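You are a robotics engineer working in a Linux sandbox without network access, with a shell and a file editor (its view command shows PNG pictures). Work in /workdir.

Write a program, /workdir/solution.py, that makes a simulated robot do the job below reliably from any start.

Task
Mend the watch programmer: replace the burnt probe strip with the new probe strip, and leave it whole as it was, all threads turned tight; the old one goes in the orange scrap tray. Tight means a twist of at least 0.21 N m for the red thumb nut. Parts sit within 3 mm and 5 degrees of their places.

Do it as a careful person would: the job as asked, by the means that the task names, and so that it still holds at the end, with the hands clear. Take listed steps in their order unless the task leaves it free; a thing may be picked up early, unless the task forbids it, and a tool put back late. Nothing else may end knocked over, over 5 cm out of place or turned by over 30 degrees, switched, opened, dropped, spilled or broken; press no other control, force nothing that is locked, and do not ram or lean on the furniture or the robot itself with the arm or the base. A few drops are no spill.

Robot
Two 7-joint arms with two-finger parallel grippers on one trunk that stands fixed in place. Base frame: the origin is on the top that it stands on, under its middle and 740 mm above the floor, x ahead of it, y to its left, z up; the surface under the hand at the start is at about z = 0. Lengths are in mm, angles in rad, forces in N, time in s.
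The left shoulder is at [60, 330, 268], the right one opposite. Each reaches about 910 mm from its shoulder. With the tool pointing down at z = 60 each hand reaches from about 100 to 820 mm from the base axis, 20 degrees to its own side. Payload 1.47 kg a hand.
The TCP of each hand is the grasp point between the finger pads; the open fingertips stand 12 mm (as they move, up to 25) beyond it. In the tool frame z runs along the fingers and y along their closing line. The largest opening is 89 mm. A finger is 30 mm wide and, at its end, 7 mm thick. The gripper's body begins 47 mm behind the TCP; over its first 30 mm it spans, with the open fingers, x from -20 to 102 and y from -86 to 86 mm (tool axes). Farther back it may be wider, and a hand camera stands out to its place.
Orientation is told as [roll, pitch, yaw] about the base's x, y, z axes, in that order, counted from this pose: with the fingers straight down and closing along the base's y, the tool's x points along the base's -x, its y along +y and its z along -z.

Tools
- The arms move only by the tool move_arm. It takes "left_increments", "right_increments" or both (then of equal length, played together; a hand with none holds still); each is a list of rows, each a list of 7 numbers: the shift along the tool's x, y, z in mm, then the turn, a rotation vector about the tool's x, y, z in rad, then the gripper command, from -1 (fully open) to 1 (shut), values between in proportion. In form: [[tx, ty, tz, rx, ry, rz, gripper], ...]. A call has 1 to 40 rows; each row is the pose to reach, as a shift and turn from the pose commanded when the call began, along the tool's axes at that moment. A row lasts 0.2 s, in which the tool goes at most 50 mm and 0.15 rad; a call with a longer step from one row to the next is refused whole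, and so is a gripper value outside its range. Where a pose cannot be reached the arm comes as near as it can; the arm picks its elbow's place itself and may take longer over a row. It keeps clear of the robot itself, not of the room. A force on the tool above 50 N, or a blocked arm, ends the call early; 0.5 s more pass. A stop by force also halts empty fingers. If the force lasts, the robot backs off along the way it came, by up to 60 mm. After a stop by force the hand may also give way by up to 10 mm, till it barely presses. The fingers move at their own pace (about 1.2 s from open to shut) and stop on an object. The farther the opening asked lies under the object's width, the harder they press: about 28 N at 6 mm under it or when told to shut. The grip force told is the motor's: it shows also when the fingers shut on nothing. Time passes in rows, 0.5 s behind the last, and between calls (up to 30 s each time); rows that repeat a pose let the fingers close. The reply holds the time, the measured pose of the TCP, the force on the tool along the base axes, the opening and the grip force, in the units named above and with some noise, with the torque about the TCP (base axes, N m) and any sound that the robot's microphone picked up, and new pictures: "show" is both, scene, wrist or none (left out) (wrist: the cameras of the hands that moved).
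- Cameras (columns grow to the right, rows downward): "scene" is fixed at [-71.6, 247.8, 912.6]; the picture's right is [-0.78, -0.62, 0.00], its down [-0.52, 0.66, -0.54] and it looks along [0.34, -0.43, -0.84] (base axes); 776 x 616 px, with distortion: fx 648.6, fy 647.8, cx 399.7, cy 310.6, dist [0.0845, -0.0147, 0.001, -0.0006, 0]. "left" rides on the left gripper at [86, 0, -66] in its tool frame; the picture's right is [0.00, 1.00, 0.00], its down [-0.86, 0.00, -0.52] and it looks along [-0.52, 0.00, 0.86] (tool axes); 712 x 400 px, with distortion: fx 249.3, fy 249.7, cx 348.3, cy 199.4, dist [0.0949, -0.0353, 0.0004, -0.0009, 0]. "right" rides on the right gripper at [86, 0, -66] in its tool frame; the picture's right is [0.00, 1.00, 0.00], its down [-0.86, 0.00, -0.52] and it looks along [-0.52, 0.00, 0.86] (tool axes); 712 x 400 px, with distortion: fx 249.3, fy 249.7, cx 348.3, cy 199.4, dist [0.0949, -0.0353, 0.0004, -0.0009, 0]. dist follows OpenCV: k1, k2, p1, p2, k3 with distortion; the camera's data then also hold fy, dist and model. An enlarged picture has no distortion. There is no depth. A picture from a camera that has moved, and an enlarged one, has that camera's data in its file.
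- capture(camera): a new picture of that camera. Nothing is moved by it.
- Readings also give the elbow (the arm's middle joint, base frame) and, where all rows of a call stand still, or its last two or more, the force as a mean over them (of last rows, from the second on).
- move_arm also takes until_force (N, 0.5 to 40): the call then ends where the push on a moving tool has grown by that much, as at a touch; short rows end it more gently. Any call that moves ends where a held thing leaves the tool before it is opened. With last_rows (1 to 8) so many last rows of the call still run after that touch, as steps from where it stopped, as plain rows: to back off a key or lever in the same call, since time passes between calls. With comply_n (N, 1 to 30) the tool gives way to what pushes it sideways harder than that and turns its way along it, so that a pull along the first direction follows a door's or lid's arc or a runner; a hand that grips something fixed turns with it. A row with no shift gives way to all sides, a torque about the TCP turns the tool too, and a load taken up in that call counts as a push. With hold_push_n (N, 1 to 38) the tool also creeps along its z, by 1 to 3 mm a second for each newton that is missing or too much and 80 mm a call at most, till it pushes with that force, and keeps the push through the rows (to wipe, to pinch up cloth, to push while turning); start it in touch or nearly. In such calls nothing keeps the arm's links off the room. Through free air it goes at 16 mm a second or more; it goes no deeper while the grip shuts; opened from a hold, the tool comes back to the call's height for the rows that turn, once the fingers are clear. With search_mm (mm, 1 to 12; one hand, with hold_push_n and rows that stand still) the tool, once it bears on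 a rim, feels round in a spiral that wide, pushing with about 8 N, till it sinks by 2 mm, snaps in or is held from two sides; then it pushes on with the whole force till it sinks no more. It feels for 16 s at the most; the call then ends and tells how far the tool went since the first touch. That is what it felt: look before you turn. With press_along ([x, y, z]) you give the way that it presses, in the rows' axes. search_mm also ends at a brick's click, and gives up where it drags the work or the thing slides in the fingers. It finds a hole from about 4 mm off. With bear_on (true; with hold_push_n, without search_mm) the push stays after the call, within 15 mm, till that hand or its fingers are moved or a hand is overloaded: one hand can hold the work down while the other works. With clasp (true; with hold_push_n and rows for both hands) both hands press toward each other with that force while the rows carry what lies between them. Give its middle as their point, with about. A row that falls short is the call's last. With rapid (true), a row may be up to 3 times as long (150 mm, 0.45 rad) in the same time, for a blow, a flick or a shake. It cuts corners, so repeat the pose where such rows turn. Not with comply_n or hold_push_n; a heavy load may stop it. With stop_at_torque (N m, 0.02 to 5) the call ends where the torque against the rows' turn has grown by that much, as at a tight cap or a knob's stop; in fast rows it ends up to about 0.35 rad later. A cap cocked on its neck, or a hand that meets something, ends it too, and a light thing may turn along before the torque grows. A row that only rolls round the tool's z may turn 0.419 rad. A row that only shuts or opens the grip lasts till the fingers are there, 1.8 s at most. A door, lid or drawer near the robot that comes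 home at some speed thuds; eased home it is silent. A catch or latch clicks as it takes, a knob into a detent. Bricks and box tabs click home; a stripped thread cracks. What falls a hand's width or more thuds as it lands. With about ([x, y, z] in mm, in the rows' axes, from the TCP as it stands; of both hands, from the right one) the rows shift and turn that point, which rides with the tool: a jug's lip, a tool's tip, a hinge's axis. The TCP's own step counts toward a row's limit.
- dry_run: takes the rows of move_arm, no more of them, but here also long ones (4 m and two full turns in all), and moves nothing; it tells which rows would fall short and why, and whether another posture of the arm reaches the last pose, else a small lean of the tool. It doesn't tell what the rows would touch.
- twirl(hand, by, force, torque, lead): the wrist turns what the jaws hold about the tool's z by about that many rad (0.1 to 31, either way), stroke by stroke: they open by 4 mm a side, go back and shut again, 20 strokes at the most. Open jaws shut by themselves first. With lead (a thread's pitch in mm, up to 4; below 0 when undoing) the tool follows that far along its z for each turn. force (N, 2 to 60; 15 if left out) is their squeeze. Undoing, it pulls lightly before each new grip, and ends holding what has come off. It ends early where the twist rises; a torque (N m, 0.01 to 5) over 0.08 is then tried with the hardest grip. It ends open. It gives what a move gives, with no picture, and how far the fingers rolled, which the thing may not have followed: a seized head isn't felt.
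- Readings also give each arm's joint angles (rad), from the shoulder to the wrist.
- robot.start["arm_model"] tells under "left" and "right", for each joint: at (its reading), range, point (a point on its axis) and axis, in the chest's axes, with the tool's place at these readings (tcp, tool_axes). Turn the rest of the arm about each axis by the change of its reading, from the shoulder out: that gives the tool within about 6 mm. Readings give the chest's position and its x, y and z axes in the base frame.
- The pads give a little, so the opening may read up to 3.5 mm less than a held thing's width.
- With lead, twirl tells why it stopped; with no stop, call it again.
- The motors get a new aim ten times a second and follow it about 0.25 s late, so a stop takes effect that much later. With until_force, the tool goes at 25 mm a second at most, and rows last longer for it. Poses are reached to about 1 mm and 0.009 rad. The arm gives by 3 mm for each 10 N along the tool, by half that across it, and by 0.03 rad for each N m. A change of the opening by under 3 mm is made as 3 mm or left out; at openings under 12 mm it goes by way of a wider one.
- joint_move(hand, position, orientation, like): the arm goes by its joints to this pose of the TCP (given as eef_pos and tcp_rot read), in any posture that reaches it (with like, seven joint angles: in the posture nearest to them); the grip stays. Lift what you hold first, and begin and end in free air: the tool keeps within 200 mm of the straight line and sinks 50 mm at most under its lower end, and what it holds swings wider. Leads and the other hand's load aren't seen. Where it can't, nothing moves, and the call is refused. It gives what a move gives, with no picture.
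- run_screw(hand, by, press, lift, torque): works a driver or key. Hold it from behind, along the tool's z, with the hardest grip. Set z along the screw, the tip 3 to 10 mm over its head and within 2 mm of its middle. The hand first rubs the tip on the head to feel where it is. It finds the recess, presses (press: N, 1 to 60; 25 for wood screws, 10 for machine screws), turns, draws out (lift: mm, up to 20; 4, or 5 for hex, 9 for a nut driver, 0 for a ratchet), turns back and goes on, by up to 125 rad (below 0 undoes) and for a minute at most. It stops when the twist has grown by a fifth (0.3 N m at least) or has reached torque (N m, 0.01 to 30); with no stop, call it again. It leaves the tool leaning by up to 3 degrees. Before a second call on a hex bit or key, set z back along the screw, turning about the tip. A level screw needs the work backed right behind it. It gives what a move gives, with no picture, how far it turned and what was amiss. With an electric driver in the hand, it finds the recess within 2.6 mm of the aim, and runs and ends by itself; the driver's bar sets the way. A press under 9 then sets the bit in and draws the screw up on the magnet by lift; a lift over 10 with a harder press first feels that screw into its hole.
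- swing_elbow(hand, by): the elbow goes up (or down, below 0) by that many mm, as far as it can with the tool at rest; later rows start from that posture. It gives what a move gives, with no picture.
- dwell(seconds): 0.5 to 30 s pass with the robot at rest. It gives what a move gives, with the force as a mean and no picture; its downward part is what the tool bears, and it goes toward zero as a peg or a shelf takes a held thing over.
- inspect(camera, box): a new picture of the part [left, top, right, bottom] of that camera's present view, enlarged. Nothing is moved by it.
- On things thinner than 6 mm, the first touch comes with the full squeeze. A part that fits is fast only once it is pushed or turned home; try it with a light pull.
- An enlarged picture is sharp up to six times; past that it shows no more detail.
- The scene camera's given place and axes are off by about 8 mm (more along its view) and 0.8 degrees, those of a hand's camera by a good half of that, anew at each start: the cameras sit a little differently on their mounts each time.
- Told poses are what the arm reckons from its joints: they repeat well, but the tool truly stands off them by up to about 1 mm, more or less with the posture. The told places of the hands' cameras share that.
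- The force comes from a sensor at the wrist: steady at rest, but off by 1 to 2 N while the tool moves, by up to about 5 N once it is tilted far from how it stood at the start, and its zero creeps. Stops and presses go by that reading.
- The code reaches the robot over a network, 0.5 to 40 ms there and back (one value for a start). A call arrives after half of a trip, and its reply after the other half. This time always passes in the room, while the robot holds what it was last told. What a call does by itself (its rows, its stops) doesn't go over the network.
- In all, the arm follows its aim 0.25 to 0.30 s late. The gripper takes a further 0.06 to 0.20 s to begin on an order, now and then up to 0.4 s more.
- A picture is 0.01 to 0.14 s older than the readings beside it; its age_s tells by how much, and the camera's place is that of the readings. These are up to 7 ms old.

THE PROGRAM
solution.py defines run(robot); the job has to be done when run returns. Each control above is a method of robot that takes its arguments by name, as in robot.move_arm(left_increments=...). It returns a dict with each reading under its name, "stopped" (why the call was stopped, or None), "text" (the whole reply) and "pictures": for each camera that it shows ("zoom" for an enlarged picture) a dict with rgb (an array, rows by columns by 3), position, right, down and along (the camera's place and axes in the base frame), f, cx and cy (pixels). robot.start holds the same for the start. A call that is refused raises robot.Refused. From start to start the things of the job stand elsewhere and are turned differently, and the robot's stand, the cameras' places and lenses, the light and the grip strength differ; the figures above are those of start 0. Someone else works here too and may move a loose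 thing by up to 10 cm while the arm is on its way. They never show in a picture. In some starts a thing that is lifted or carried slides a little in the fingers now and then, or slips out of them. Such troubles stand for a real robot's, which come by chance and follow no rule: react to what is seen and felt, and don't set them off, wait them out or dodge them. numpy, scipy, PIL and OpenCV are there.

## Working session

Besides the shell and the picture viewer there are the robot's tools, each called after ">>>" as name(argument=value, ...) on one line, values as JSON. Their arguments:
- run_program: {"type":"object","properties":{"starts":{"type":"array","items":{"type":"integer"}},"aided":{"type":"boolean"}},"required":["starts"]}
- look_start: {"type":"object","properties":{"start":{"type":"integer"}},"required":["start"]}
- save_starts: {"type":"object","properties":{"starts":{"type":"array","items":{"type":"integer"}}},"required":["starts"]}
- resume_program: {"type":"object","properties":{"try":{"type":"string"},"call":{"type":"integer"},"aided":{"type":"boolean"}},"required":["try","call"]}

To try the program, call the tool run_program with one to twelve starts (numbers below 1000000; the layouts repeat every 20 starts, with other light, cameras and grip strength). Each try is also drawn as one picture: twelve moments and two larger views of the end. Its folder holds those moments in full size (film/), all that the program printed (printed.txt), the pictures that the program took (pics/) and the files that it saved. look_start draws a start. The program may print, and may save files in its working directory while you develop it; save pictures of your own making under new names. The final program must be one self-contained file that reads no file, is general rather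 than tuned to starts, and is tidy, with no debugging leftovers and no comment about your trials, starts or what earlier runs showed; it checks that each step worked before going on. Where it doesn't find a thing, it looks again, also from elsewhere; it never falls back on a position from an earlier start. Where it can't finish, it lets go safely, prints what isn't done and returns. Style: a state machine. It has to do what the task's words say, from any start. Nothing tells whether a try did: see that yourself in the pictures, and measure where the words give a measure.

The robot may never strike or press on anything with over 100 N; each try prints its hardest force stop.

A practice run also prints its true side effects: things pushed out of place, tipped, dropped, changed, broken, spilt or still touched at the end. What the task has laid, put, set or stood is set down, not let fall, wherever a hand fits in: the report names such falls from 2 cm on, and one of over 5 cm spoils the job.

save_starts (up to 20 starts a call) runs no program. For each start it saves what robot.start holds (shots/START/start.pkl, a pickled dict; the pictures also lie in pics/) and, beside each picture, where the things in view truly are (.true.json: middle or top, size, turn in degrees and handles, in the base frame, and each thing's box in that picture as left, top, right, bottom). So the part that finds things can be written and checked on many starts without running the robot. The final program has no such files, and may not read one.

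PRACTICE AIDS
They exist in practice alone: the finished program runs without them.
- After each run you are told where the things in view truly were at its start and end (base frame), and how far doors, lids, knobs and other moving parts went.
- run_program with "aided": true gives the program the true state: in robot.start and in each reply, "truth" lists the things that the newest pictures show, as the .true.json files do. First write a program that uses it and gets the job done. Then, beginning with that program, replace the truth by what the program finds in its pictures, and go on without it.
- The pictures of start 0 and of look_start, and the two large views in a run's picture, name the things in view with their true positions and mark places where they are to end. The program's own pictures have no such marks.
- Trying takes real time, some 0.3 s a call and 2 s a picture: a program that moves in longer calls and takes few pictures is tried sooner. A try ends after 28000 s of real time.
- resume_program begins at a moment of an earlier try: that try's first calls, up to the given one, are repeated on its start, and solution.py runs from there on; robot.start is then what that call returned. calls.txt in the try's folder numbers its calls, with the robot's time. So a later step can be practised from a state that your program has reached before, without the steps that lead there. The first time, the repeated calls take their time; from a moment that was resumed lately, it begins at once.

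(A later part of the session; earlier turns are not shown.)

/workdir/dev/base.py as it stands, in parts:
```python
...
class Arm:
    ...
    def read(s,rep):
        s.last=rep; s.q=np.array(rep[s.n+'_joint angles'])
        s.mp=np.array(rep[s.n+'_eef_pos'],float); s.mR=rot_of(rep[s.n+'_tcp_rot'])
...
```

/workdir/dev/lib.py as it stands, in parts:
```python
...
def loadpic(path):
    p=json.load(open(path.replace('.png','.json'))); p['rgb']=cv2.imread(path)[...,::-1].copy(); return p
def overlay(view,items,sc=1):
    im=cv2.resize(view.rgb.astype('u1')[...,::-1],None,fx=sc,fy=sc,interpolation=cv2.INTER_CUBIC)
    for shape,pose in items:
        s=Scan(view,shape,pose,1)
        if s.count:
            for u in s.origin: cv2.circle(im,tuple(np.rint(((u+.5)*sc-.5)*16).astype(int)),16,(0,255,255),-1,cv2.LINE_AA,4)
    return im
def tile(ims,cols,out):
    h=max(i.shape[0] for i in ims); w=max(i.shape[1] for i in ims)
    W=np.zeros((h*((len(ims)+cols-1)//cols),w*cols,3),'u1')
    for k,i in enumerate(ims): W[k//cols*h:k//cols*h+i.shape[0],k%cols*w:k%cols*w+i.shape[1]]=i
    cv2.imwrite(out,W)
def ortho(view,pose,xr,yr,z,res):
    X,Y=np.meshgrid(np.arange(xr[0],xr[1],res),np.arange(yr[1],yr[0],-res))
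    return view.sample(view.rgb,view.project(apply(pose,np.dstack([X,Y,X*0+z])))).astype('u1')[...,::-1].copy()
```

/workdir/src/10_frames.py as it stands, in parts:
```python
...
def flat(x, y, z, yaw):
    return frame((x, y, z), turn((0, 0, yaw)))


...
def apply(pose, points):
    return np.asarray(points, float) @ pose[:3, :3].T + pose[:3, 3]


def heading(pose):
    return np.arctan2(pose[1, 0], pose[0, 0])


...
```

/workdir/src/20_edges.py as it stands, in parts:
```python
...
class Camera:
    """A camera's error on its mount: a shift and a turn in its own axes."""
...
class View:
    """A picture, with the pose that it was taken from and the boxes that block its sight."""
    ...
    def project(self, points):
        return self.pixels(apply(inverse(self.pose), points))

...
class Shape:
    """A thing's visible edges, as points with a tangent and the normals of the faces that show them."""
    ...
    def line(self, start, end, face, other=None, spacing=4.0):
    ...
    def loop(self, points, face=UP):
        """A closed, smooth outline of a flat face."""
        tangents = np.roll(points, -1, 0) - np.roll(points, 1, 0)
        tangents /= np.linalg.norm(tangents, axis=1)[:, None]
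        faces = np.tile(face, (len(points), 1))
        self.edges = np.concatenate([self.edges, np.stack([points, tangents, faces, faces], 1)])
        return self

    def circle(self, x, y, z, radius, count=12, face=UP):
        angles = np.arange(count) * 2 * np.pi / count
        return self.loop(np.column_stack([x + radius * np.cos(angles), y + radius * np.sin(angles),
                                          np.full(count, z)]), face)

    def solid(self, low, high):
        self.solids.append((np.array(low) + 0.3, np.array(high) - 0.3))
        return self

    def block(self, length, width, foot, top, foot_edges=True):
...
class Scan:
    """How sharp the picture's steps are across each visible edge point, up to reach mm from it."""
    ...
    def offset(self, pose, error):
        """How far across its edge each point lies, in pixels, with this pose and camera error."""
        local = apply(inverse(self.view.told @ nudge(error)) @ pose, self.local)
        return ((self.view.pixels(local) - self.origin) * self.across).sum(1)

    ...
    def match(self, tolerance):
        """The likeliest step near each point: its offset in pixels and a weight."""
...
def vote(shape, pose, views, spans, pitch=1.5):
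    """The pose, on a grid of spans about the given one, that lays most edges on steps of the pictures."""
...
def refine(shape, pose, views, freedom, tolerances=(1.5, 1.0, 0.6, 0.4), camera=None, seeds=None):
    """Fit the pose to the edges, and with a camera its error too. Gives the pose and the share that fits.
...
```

View /workdir/m0.png

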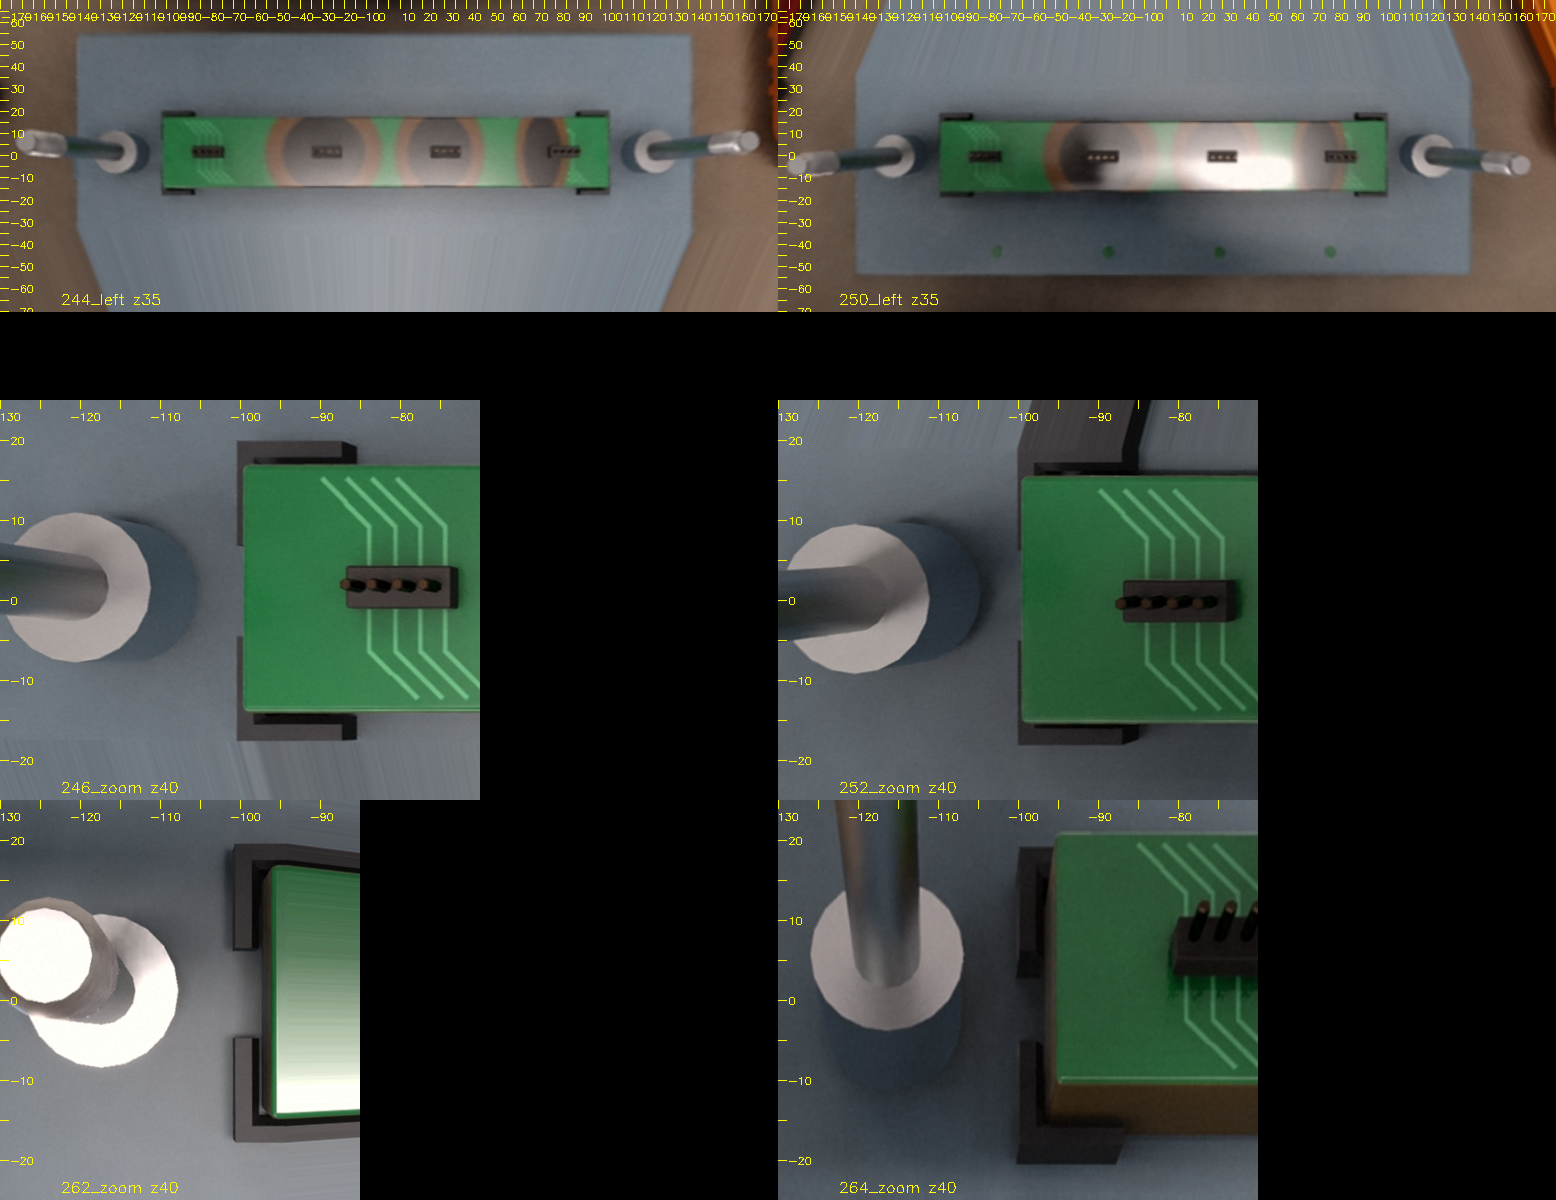

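```bash
cd /workdir; cat > dev/geo.py <<'E'
exec(open('/workdir/dev/lib.py').read())
from scipy.optimize import least_squares
P='runs/010_start1/pics/'
cam=Camera(); cam.error=pickle.load(open('dev/cam1.pkl','rb'))
def rrect(L,W,r,z):
    pts=[]
    for k,(sx,sy) in enumerate(((1,1),(-1,1),(-1,-1),(1,-1))):
        for a in np.radians(np.arange(0,91,22.5))+k*np.pi/2: pts.append((sx*(L/2-r)+r*np.cos(a),sy*(W/2-r)+r*np.sin(a),z))
    return np.array(pts)
def L(s,a,b,f,n=6):
    a,b=np.array(a,float),np.array(b,float); s.line(a,b,f,spacing=np.linalg.norm(b-a)/(n+.5))
def dev(g):
    s=Shape()
    for k in (1,-1):
        L(s,(-g['bl']/2,k*g['bw']/2,35),(g['bl']/2,k*g['bw']/2,35),UP,20); L(s,(k*g['bl']/2,-g['bw']/2,35),(k*g['bl']/2,g['bw']/2,35),UP,12)
        L(s,(-95,k*15,g['sz']),(95,k*15,g['sz']),UP,20); L(s,(k*95,-15,g['sz']),(k*95,15,g['sz']),UP)
        s.circle(k*115,0,47,g['shr'],16).circle(k*115,0,g['tz'],g['tr'])
        s.solid((k*115-4,-4,47),(k*115+4,4,g['tz']))
        for j in (1,-1):
            z=g['kz']
            L(s,(k*g['ku'],j*g['kv0'],z),(k*g['ku'],j*g['kv'],z),UP); L(s,(k*g['ku0'],j*g['kv'],z),(k*g['ku'],j*g['kv'],z),UP)
            L(s,(k*g['iu'],j*g['kv0'],z),(k*g['iu'],j*g['iv'],z),UP); L(s,(k*g['ku0'],j*g['iv'],z),(k*g['iu'],j*g['iv'],z),UP)
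            L(s,(k*g['iu'],j*g['kv0'],z),(k*g['ku'],j*g['kv0'],z),UP); L(s,(k*g['ku0'],j*g['iv'],z),(k*g['ku0'],j*g['kv'],z),UP)
    for x in (-75,-25,25,75): s.circle(x,g['ly'],g['lz'],g['lr'],8)
    s.solid((-95,-15,35),(95,15,g['sz']))
    return s
def plate(g):
    s=Shape().block(256,54,0,8).circle(115,0,8,g['phr']).circle(-115,0,8,g['phr'])
    for x in (-75,-25,25,75):
        s.loop(rrect(g['ml'],g['mw'],g['mr'],g['mz'])+(x,0,0)); s.solid((x-15,-18,8),(x+15,18,18))
        for k in (1,-1):
            for j in (1,-1):
                z=11.5
                L(s,(x+k*g['nu'],j*13,z),(x+k*g['nu'],j*21,z),UP,5); L(s,(x+k*10,j*g['nv'],z),(x+k*18,j*g['nv'],z),UP,5)
                L(s,(x+k*g['niu'],j*13,z),(x+k*g['niu'],j*20,z),UP,5); L(s,(x+k*10,j*g['niv'],z),(x+k*17,j*g['niv'],z),UP,5)
    return s
def bar(g): return Shape().block(256,24,g['bf'],18).circle(115,0,18,g['bhr']).circle(-115,0,18,g['bhr'])
def strip(g): return Shape().block(190,30,0,g['sz']-35)
g=dict(bl=276,bw=106,sz=47,shr=9,tz=101,tr=3,kz=40,ku=100.4,kv=18.7,iu=97.8,iv=16.3,ku0=87,kv0=5.5,ly=-43,lz=35.5,lr=2.5,phr=4.9,ml=28,mw=34,mr=5,mz=19,nu=20,nv=23,niu=17.7,niv=20.7,bf=6,bhr=4.9)
g.update(ku=99,iu=96.5)
objs=[(dev,flat(280,-55,0,-np.pi/2)),(plate,flat(164.5,-54.5,0,-np.pi/2)),(bar,flat(390,-56,0,-np.pi/2)),(strip,flat(269,228,0,np.radians(-36)))]
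views=[View(loadpic(f),cam) for f in sorted(glob.glob(P+'*zoom.png'))]
items=[]
for v in views:
    for f,p in objs:
        sh=f(g); sc=Scan(v,sh,p,1)
        if sc.count<25: continue
        q=vote(sh,p,[v],(3,3,0,0,0,0),.75); q,s=refine(sh,q,[v],(1,1,1,.002,.002,.004))
        if s>.4: items.append([v,f,q])
keys=list(g)
for tol in (1.2,1.,.8,.6,.4,.4):
    M=[]
    for it in items:
        v,f,q=it; sh=f(g); q,s=refine(sh,q,[v],(.5,.5,.5,.001,.001,.002),tolerances=(tol,)); it[2]=q
        sc=Scan(v,sh,q,3*tol); idx=[np.flatnonzero((sh.edges[:,0]==l).all(1))[0] for l in sc.local]
        M.append((sc,idx,*sc.match(tol),f,q))
    x0=np.array([g[k] for k in keys])
    def res(x):
        gg=dict(zip(keys,x)); S={f:f(gg).edges[:,0] for f,_ in objs}; r=[]
        for sc,idx,off,m,f,q in M:
            sc.local=S[f][idx]; r.append(np.sqrt(m)*(off-sc.offset(q,cam.error))/sc.scale)
        return np.concatenate(r+[(x-x0)*.1])
    g=dict(zip(keys,least_squares(res,x0,loss='cauchy',f_scale=.3*tol,max_nfev=6).x))
print({k:round(float(v),2) for k,v in g.items()})
for v,f,q in items: print(f.__name__,q[:3,3],round(np.degrees(heading(q)),2),end=' | ')
tile([overlay(v,[(f(g),q) for w,f,q in items if w is v]) for v in [views[i] for i in (1,6,9,10,12,13)]],2,'m0.png')
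E
time python3 dev/geo.py
```

```text
{'bl': 277.59, 'bw': 108.56, 'sz': 46.63, 'shr': 8.97, 'tz': 99.67, 'tr': 2.95, 'kz': 40.17, 'ku': 98.78, 'kv': 18.7, 'iu': 96.7, 'iv': 16.62, 'ku0': 85.7, 'kv0': 5.61, 'ly': -43.81, 'lz': 35.59, 'lr': 2.54, 'phr': 4.49, 'ml': 27.45, 'mw': 33.16, 'mr': 5.02, 'mz': 19.04, 'nu': 20.08, 'nv': 23.07, 'niu': 17.93, 'niv': 20.91, 'bf': 6.83, 'bhr': 4.51}
dev [281.273 -53.173  -0.518] -89.94 | bar [391.049 -54.066  -1.087] -90.01 | dev [281.013 -53.709   0.666] -90.07 | dev [281.064 -53.064  -0.197] -89.82 | dev [280.537 -53.499  -0.469] -89.96 | plate [164.889 -53.443  -0.294] -89.85 | dev [280.566 -53.721  -0.054] -90.03 | dev [280.553 -53.153   0.238] -89.88 | dev [280.991 -53.228  -0.344] -89.93 | plate [165.272 -52.967  -0.005] -89.84 | bar [390.403 -54.655  -0.572] -89.88 | dev [280.87  -53.909   0.008] -90.06 | dev [281.007 -53.107   0.312] -89.89 | dev [280.781 -53.113  -0.519] -90.07 | dev [280.533 -53.886  -0.399] -90.1 | dev [280.922 -53.637  -0.897] -89.91 | plate [165.353 -53.568  -0.105] -89.84 | plate [165.321 -53.77    0.403] -89.87 | dev [280.781 -53.168  -0.897] -89.79 | plate [165.289 -53.212  -0.117] -89.84 | bar [390.932 -54.5    -1.428] -89.86 | dev [280.621 -53.201  -0.458] -89.92 | plate [164.711 -53.029   0.061] -90.0 | bar [390.445 -54.747  -0.46 ] -89.88 | strip [270.067 229.467  -1.897] -35.69 | 
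real	0m12.372s
user	0m14.926s
sys	0m0.246s
```

View /workdir/m0.png

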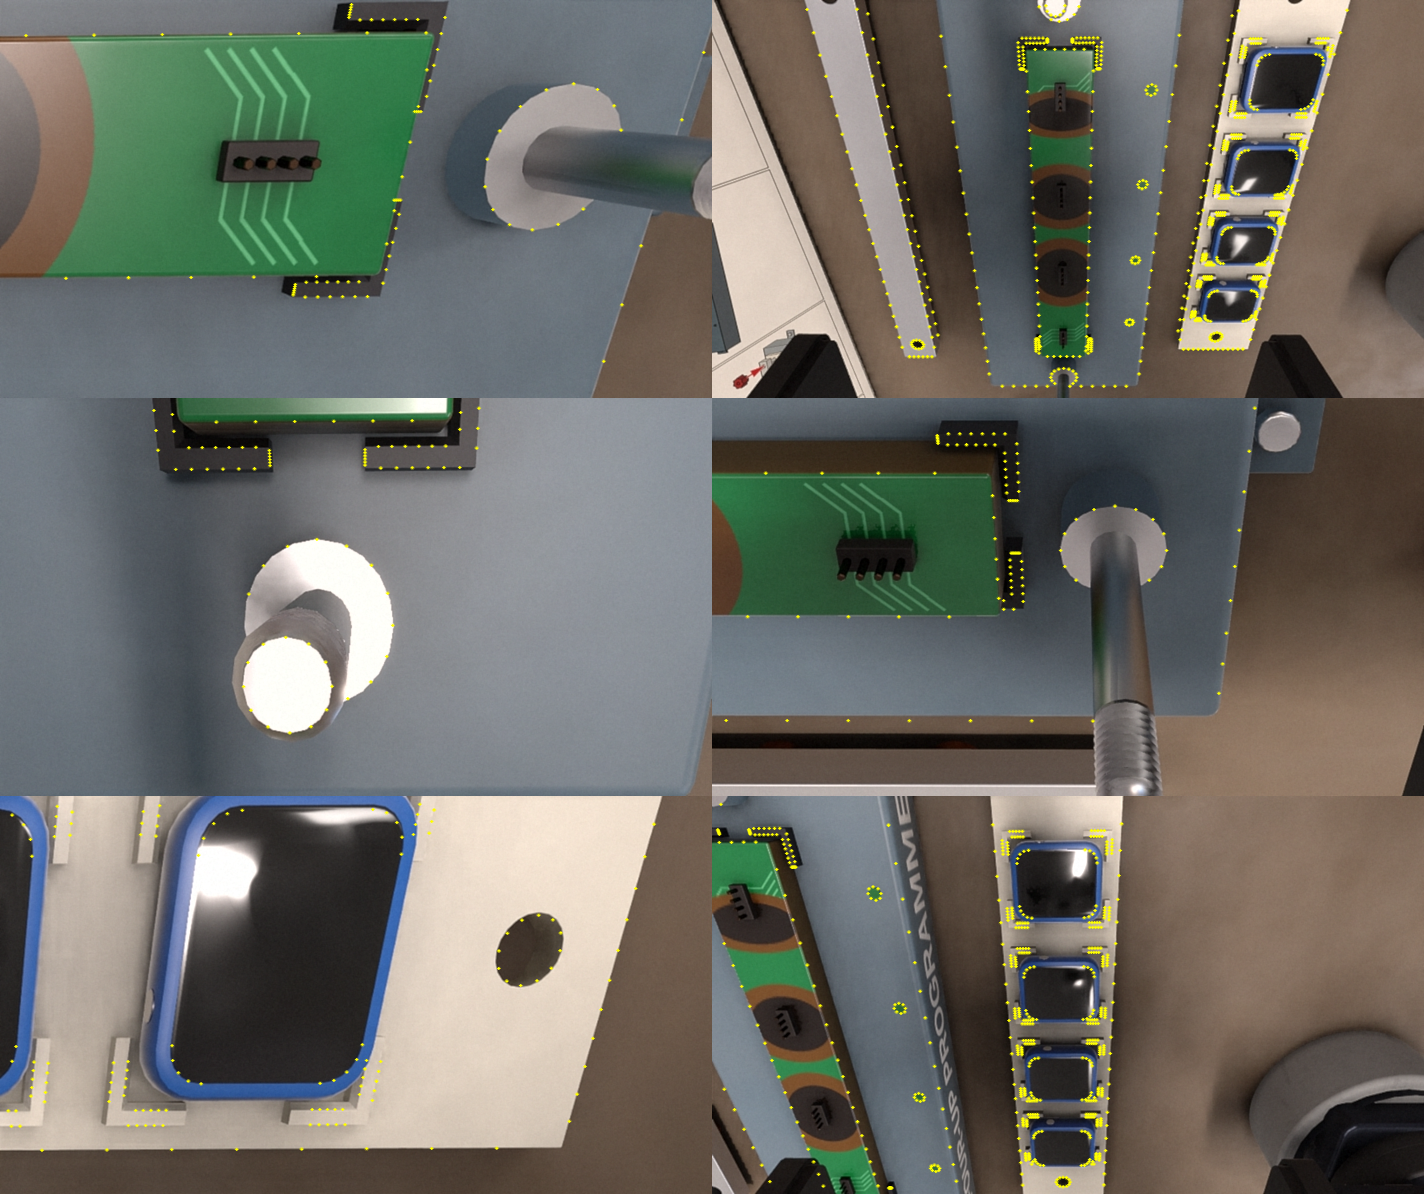

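```bash
cd /workdir; cat > dev/t3.py <<'E'
exec(open('/workdir/dev/lib.py').read())
P='runs/010_start1/pics/'
cam=Camera(); cam.error=pickle.load(open('dev/cam1.pkl','rb'))
V=lambda f:View(loadpic(f),cam)
a=ortho(V(P+'276_left.png'),flat(421.8,-218.5,0,0),(-20,20),(-20,20),18.5,.1)
b=ortho(V(P+'278_zoom.png'),flat(421.8,-218.5,0,0),(-20,20),(-20,20),18.5,.1)
m=((b[...,2].astype(int)-b[...,1])>50).astype('u1')
cs,h=cv2.findContours(m,cv2.RETR_CCOMP,cv2.CHAIN_APPROX_NONE); cs=sorted(cs,key=len)[::-1]
(hx,hy),hr=cv2.minEnclosingCircle(cs[1]); print('hole',hr*.1)
c=cs[0][:,0]-[hx,hy]; r=np.hypot(*c.T)*.1; t=np.arctan2(c[:,1],c[:,0]); ok=(r<16)&(r>10)
A=np.column_stack([np.ones(ok.sum())]+[f(k*t[ok]) for k in (1,7,14) for f in (np.cos,np.sin)]); x=np.linalg.lstsq(A,r[ok])[0]; print(x,np.hypot(x[3],x[4]),np.hypot(x[5],x[6]),np.std(A@x-r[ok]),r[ok].max())
s=ortho(V(P+'281_left.png'),flat(270,229.5,0,np.radians(-35.7)),(-100,100),(-20,20),12,.25)
s2=ortho(V(P+'282_zoom.png'),flat(270,229.5,0,np.radians(-35.7)),(-100,100),(-20,20),12,.25)
n=cv2.imread(P+'283_left.png')[:200,200:500]; n=cv2.resize(n,None,fx=2,fy=2,interpolation=cv2.INTER_CUBIC)
v=View(loadpic('shots/1/pics/000_scene.png'),Camera()); v=View(loadpic('runs/009_start1/pics/054_scene.png'),Camera())
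im=v.rgb.astype('u1')[...,::-1].copy(); T=flat(545,24,0,np.radians(-88))
for e in (-210,210): cv2.polylines(im,[np.rint(v.project(apply(T,[(e,-96.5,0),(e,0,265),(e,96.5,0)]))).astype(int)],True,(0,255,255))
W=np.zeros((1020,1400,3),'u1'); W[:400,:400]=a; W[:400,400:800]=b; W[:400,800:1400]=n; W[400:1016,:776]=im
W[400:560,780:]=s[:,:620]; W[560:720,780:]=s[::-1,::-1][:,:620]; W[720:880,780:]=s2[:,:620]
cv2.imwrite('m0.png',W)
E
python3 dev/t3.py
```

```text
hole 4.369089508056641
[13.528  0.079  0.047 -1.616 -0.311  0.047  0.036] 1.6456144551036682 0.05866562462290495 0.14411745223804887 15.977403308077792
```

View /workdir/m0.png

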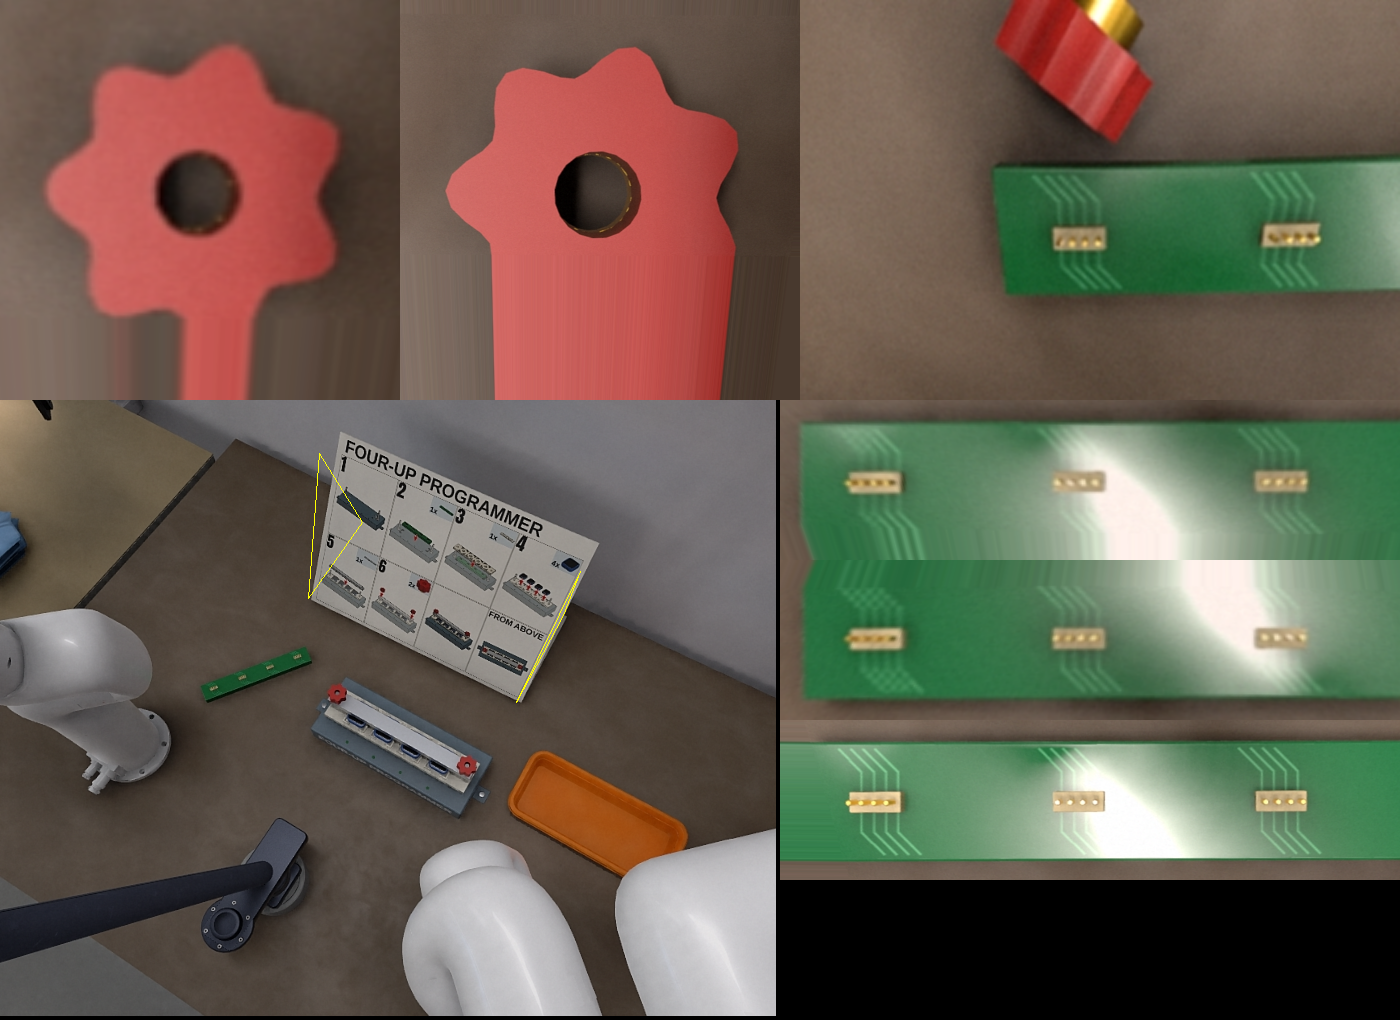

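```bash
cd /workdir && ls -R . | grep -v png | grep -v json | head -120 && cat src/10_frames.py && cat src/20_edges.py
```

```text
.:
dev
pics
runs
shots
solution.py
src
start0
tab.py

./dev:
base.py
cam1.pkl
geo.py
lib.py
mont.py
ortho.py
t1.py
t2.py
t3.py

./pics:

./runs:
002_start1
003_start1
004_start1
005_start1
006_start1
007_start1
008_start1
009_start1
010_start1

./runs/002_start1:
calls.txt
film
pics
printed.txt
solution.py

./runs/002_start1/film:

./runs/002_start1/pics:

./runs/003_start1:
calls.txt
film
pics
printed.txt
solution.py

./runs/003_start1/film:

./runs/003_start1/pics:

./runs/004_start1:
calls.txt
film
pics
printed.txt
solution.py

./runs/004_start1/film:

./runs/004_start1/pics:

./runs/005_start1:
calls.txt
film
pics
printed.txt
solution.py

./runs/005_start1/film:

./runs/005_start1/pics:

./runs/006_start1:
calls.txt
film
pics
printed.txt
solution.py

./runs/006_start1/film:

./runs/006_start1/pics:

./runs/007_start1:
calls.txt
film
pics
printed.txt
solution.py

./runs/007_start1/film:

./runs/007_start1/pics:

./runs/008_start1:
calls.txt
film
pics
printed.txt
solution.py

./runs/008_start1/film:

./runs/008_start1/pics:

./runs/009_start1:
calls.txt
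film
pics
printed.txt
solution.py

./runs/009_start1/film:



# ---------------------------------------------------------------- frames

UP = np.array([0.0, 0.0, 1.0])
TOOL_AT_ZERO = np.diag([-1.0, 1.0, -1.0])


def wrap(angle):
    return (angle + np.pi) % (2 * np.pi) - np.pi


def turn(rotvec):
    return Rotation.from_rotvec(np.array(rotvec, float)).as_matrix()


def rotvec(matrix):
    return Rotation.from_matrix(matrix).as_rotvec()


def frame(position=(0, 0, 0), axes=None):
    pose = np.eye(4)
    pose[:3, 3] = position
    if axes is not None:
        pose[:3, :3] = axes
    return pose


def shift(x=0.0, y=0.0, z=0.0):
    return frame((x, y, z))


def spin(x=0.0, y=0.0, z=0.0):
    return frame(axes=turn((x, y, z)))


def flat(x, y, z, yaw):
    return frame((x, y, z), turn((0, 0, yaw)))


def nudge(six):
    """The pose of a shift and a rotation vector."""
    return frame(six[:3], turn(six[3:]))


def inverse(pose):
    return frame(-pose[:3, :3].T @ pose[:3, 3], pose[:3, :3].T)


def apply(pose, points):
    return np.asarray(points, float) @ pose[:3, :3].T + pose[:3, 3]


def heading(pose):
    return np.arctan2(pose[1, 0], pose[0, 0])


def at_height(pose, z):
    return frame((pose[0, 3], pose[1, 3], z), pose[:3, :3])


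def apart(a, b):
    """Level distance between two poses or points."""
    a, b = (np.asarray(p, float) for p in (a, b))
    a, b = (p[:2, 3] if p.ndim == 2 else p[:2] for p in (a, b))
    return float(np.linalg.norm(a - b))


def downward(x, y, z, azimuth):
    """A tool pose with the fingers down and the camera on the side of the azimuth."""
    return flat(x, y, z, azimuth) @ spin(x=np.pi)


def corners(low, high):
    return np.array(list(itertools.product(*zip(low, high))), float)


# ---------------------------------------------------------------- pictures and edge fitting

class Camera:
    """A camera's error on its mount: a shift and a turn in its own axes."""

    def __init__(self):
        self.error = np.zeros(6)


class View:
    """A picture, with the pose that it was taken from and the boxes that block its sight."""

    def __init__(self, picture, camera, blinds=()):
        self.rgb = np.asarray(picture["rgb"], np.float32)
        self.smooth = cv2.GaussianBlur(self.rgb, (0, 0), 0.8)
        self.size = np.array(self.rgb.shape[1::-1])
        axes = np.column_stack([picture[key] for key in ("right", "down", "along")])
        self.told = frame(picture["position"], turn(rotvec(axes)))
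        self.focal = np.array([picture["f"], picture.get("fy", picture["f"])])
        self.centre = np.array([picture["cx"], picture["cy"]]) - PIXEL_MIDDLE
        self.lens = np.array(picture.get("dist", np.zeros(5)), float)
        self.camera = camera
        self.blinds = list(blinds)

    @property
    def pose(self):
        return self.told @ nudge(self.camera.error)

    def pixels(self, local):
        """Pixels of points in the camera's axes; far off the picture for what it can't see."""
        depth = np.maximum(local[..., 2], 1e-3)
        x, y = local[..., 0] / depth, local[..., 1] / depth
        k1, k2, p1, p2, k3 = self.lens
        r2 = x * x + y * y
        bend = 1 + r2 * (k1 + r2 * (k2 + r2 * k3))
        bent = np.stack([x * bend + 2 * p1 * x * y + p2 * (r2 + 2 * x * x),
                         y * bend + 2 * p2 * x * y + p1 * (r2 + 2 * y * y)], -1)
        return np.where((r2 < 2.9)[..., None], bent * self.focal + self.centre, -1e4)

    def project(self, points):
        return self.pixels(apply(inverse(self.pose), points))

    def on_level(self, pixels, z):
        """Where the rays of these pixels meet the level z."""
        matrix = np.array([[self.focal[0], 0, self.centre[0]], [0, self.focal[1], self.centre[1]], [0, 0, 1]])
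        plain = cv2.undistortPoints(np.asarray(pixels, float).reshape(-1, 1, 2), matrix, self.lens)[:, 0]
        pose = self.pose
        rays = np.column_stack([plain, np.ones(len(plain))]) @ pose[:3, :3].T
        return pose[:3, 3] + rays * (z - pose[2, 3]) / np.minimum(rays[:, 2:], -1e-3)

    def sees(self, points, blinds=(), margin=2):
        """Which points lie in the picture with no blind (pose, low, high) in front of them."""
        pixels = self.project(points)
        clear = np.all((pixels >= margin) & (pixels < self.size - 1 - margin), -1)
        for pose, low, high in self.blinds + list(blinds):
            back = inverse(pose)
            eye = apply(back, self.pose[:3, 3])
            rays = apply(back, points) - eye
            rays[np.abs(rays) < 1e-9] = 1e-9
            near, far = (np.array(low) - eye) / rays, (np.array(high) - eye) / rays
            enter, leave = np.minimum(near, far).max(-1), np.maximum(near, far).min(-1)
            clear &= ~((enter < leave) & (enter < 1) & (leave > 0))
        return clear

    def sample(self, image, pixels):
        return cv2.remap(image, pixels.astype(np.float32), None, cv2.INTER_LINEAR, borderMode=cv2.BORDER_REPLICATE)


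class Shape:
    """A thing's visible edges, as points with a tangent and the normals of the faces that show them."""

    def __init__(self):
        self.edges = np.zeros((0, 4, 3))
        self.solids = []

    def line(self, start, end, face, other=None, spacing=4.0):
        start, end = np.array(start, float), np.array(end, float)
        length = np.linalg.norm(end - start)
        count = int(np.clip(length / spacing, 5, 24))
        rows = [(start + (end - start) * t, (end - start) / length, face, face if other is None else other)
                for t in (np.arange(count) + 1.0) / (count + 1)]
        self.edges = np.concatenate([self.edges, np.array(rows, float)])
        return self

    def loop(self, points, face=UP):
        """A closed, smooth outline of a flat face."""
        tangents = np.roll(points, -1, 0) - np.roll(points, 1, 0)
        tangents /= np.linalg.norm(tangents, axis=1)[:, None]
        faces = np.tile(face, (len(points), 1))
        self.edges = np.concatenate([self.edges, np.stack([points, tangents, faces, faces], 1)])
        return self

    def circle(self, x, y, z, radius, count=12, face=UP):
        angles = np.arange(count) * 2 * np.pi / count
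        return self.loop(np.column_stack([x + radius * np.cos(angles), y + radius * np.sin(angles),
                                          np.full(count, z)]), face)

    def solid(self, low, high):
        self.solids.append((np.array(low) + 0.3, np.array(high) - 0.3))
        return self

    def block(self, length, width, foot, top, foot_edges=True):
        ring = np.array([(-1, -1, 0), (1, -1, 0), (1, 1, 0), (-1, 1, 0)]) * (length / 2, width / 2, 0)
        for start, end in zip(ring, np.roll(ring, -1, 0)):
            outward = (start + end) / np.linalg.norm(start + end)
            self.line(start + top * UP, end + top * UP, UP, outward)
            if foot_edges:
                self.line(start + foot * UP, end + foot * UP, outward, spacing=12.0)
        return self.solid((-length / 2, -width / 2, foot), (length / 2, width / 2, top))

    def add(self, other, x=0.0, z=0.0):
        edges = other.edges.copy()
        edges[:, 0] += (x, 0, z)
        self.edges = np.concatenate([self.edges, edges])
        self.solids += [(low + (x, 0, z), high + (x, 0, z)) for low, high in other.solids]
        return self


class Scan:
    """How sharp the picture's steps are across each visible edge point, up to reach mm from it."""

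    STEP = 0.5

    def __init__(self, view, shape, pose, reach):
        self.view = view
        points = apply(pose, shape.edges[:, 0])
        tangents, faces, others = (shape.edges[:, k] @ pose[:3, :3].T for k in (1, 2, 3))
        sight = view.pose[:3, 3] - points
        distance = np.linalg.norm(sight, axis=1)
        facing = np.maximum((sight * faces).sum(1), (sight * others).sum(1)) / distance
        keep = (facing > 0.12) & view.sees(points, [(pose, *solid) for solid in shape.solids], margin=4)
        self.count = int(keep.sum())
        if not self.count:
            return
        self.local = shape.edges[keep, 0]
        self.origin = view.project(points[keep])
        along = view.project(points[keep] + 0.2 * tangents[keep]) - self.origin
        along /= np.linalg.norm(along, axis=1)[:, None] + 1e-9
        self.across = along[:, ::-1] * (1, -1)
        self.scale = view.focal[0] / apply(inverse(view.pose), points[keep])[:, 2]
        self.half = int(min(reach * self.scale.max() + 3, 90) / self.STEP)
        self.offsets = np.arange(-self.half, self.half + 1) * self.STEP
        pixels = self.origin[:, None] + self.across[:, None] * self.offsets[:, None]
        colours = sum(view.sample(view.smooth, pixels + side * along[:, None]) for side in (-1.5, 0, 1.5)) / 3
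        self.steps = np.linalg.norm(np.gradient(colours, self.STEP, axis=1), axis=2)

    def offset(self, pose, error):
        """How far across its edge each point lies, in pixels, with this pose and camera error."""
        local = apply(inverse(self.view.told @ nudge(error)) @ pose, self.local)
        return ((self.view.pixels(local) - self.origin) * self.across).sum(1)

    def slopes(self, pose, of_camera=False):
        error = self.view.camera.error
        tiny = np.diag([1e-2] * 3 + [1e-4] * 3)
        moved = [self.offset(pose, error + d) if of_camera else self.offset(pose @ nudge(d), error) for d in tiny]
        return (np.column_stack(moved) - self.offset(pose, error)[:, None]) / tiny.diagonal()

    def peaks(self):
        inner = self.steps[:, 1:-1]
        tops = (inner >= self.steps[:, :-2]) & (inner > self.steps[:, 2:]) & (inner > 2.5)
        return np.pad(np.where(tops, inner / (inner + 8), 0), ((0, 0), (1, 1)))

    def match(self, tolerance):
        """The likeliest step near each point: its offset in pixels and a weight."""
        width = np.maximum(tolerance * self.scale, 0.8)[:, None]
        merit = self.peaks() * np.exp(-0.5 * (self.offsets / width) ** 2)
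        rows, best = np.arange(self.count), np.clip(merit.argmax(1), 1, 2 * self.half - 1)
        before, top, after = (self.steps[rows, best + k] for k in (-1, 0, 1))
        finer = np.clip(0.5 * (before - after) / np.minimum(before - 2 * top + after, -1e-6), -1, 1)
        return self.offsets[best] + finer * self.STEP, merit[rows, best]


def vote(shape, pose, views, spans, pitch=1.5):
    """The pose, on a grid of spans about the given one, that lays most edges on steps of the pictures."""
    lever = np.abs(shape.edges[:, 0, :2]).max()
    units = [pitch] * 3 + [pitch / lever] * 3
    axes = [np.arange(-round(span / unit), round(span / unit) + 1) * unit for span, unit in zip(spans, units)]
    grid = np.stack(np.meshgrid(*axes, indexing="ij"), -1).reshape(-1, 6).astype(np.float32)
    reach = max(spans[:3]) + lever * max(spans[3:]) + pitch
    votes = np.zeros(len(grid))
    for view in views:
        scan = Scan(view, shape, pose, reach)
        if not scan.count:
            continue
        blur = 0.6 * pitch * np.median(scan.scale) / scan.STEP
        lobe = -0.5 * (np.arange(-int(2 * blur) - 1, int(2 * blur) + 2) / blur) ** 2
        merit = np.exp(ndimage.grey_dilation(np.log(scan.peaks() + 1e-6), structure=lobe[None]))
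        for row, slope in zip(merit, scan.slopes(pose).astype(np.float32)):
            votes += row[np.clip(np.rint(grid @ slope / scan.STEP).astype(int) + scan.half, 0, 2 * scan.half)]
    return pose @ nudge(grid[np.argmax(votes - 1e-3 * np.abs(grid / units).sum(1))])


def refine(shape, pose, views, freedom, tolerances=(1.5, 1.0, 0.6, 0.4), camera=None, seeds=None):
    """Fit the pose to the edges, and with a camera its error too. Gives the pose and the share that fits.

    freedom holds the pose's expected errors in its own axes; seeds, a pose for each view to start matching from.
    """
    doubt = np.r_[np.maximum(freedom, 1e-7), MOUNT_DOUBT if camera else np.full(6, 1e-7)]
    change = np.r_[np.zeros(6), camera.error if camera else np.zeros(6)]
    share = 0.0
    for tolerance in tolerances:
        scans = [Scan(view, shape, seed, 3 * tolerance) for view, seed in zip(views, seeds or [pose] * len(views))]
        found = [(scan, *scan.match(tolerance)) for scan in scans if scan.count]
        if not found:
            return pose, 0.0
        for sweep in range(4):
            normal, pull, fits = np.diag(doubt ** -2.0), -change / doubt ** 2, []
            for scan, offsets, merit in found:
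                miss = offsets - scan.offset(pose, scan.view.camera.error)
                slopes = np.hstack([scan.slopes(pose),
                                    scan.slopes(pose, True) if camera else np.zeros((scan.count, 6))])
                width = np.maximum(0.5 * tolerance * scan.scale, 0.4) * (30 if seeds and sweep == 0 else 1)
                weight = merit / (1 + (miss / width) ** 2) / np.maximum(0.5 * scan.scale, 1.0) ** 2
                normal += slopes.T @ (slopes * weight[:, None])
                pull += slopes.T @ (weight * miss)
                fits.append((merit > 0.05) & (np.abs(miss) < np.maximum(0.6 * scan.scale, 0.8)))
            step = np.linalg.solve(normal, pull)
            change += step
            pose = pose @ nudge(step[:6])
            if camera:
                camera.error = change[6:].copy()
        seeds, share = None, float(np.concatenate(fits).mean())
    return pose, share
```

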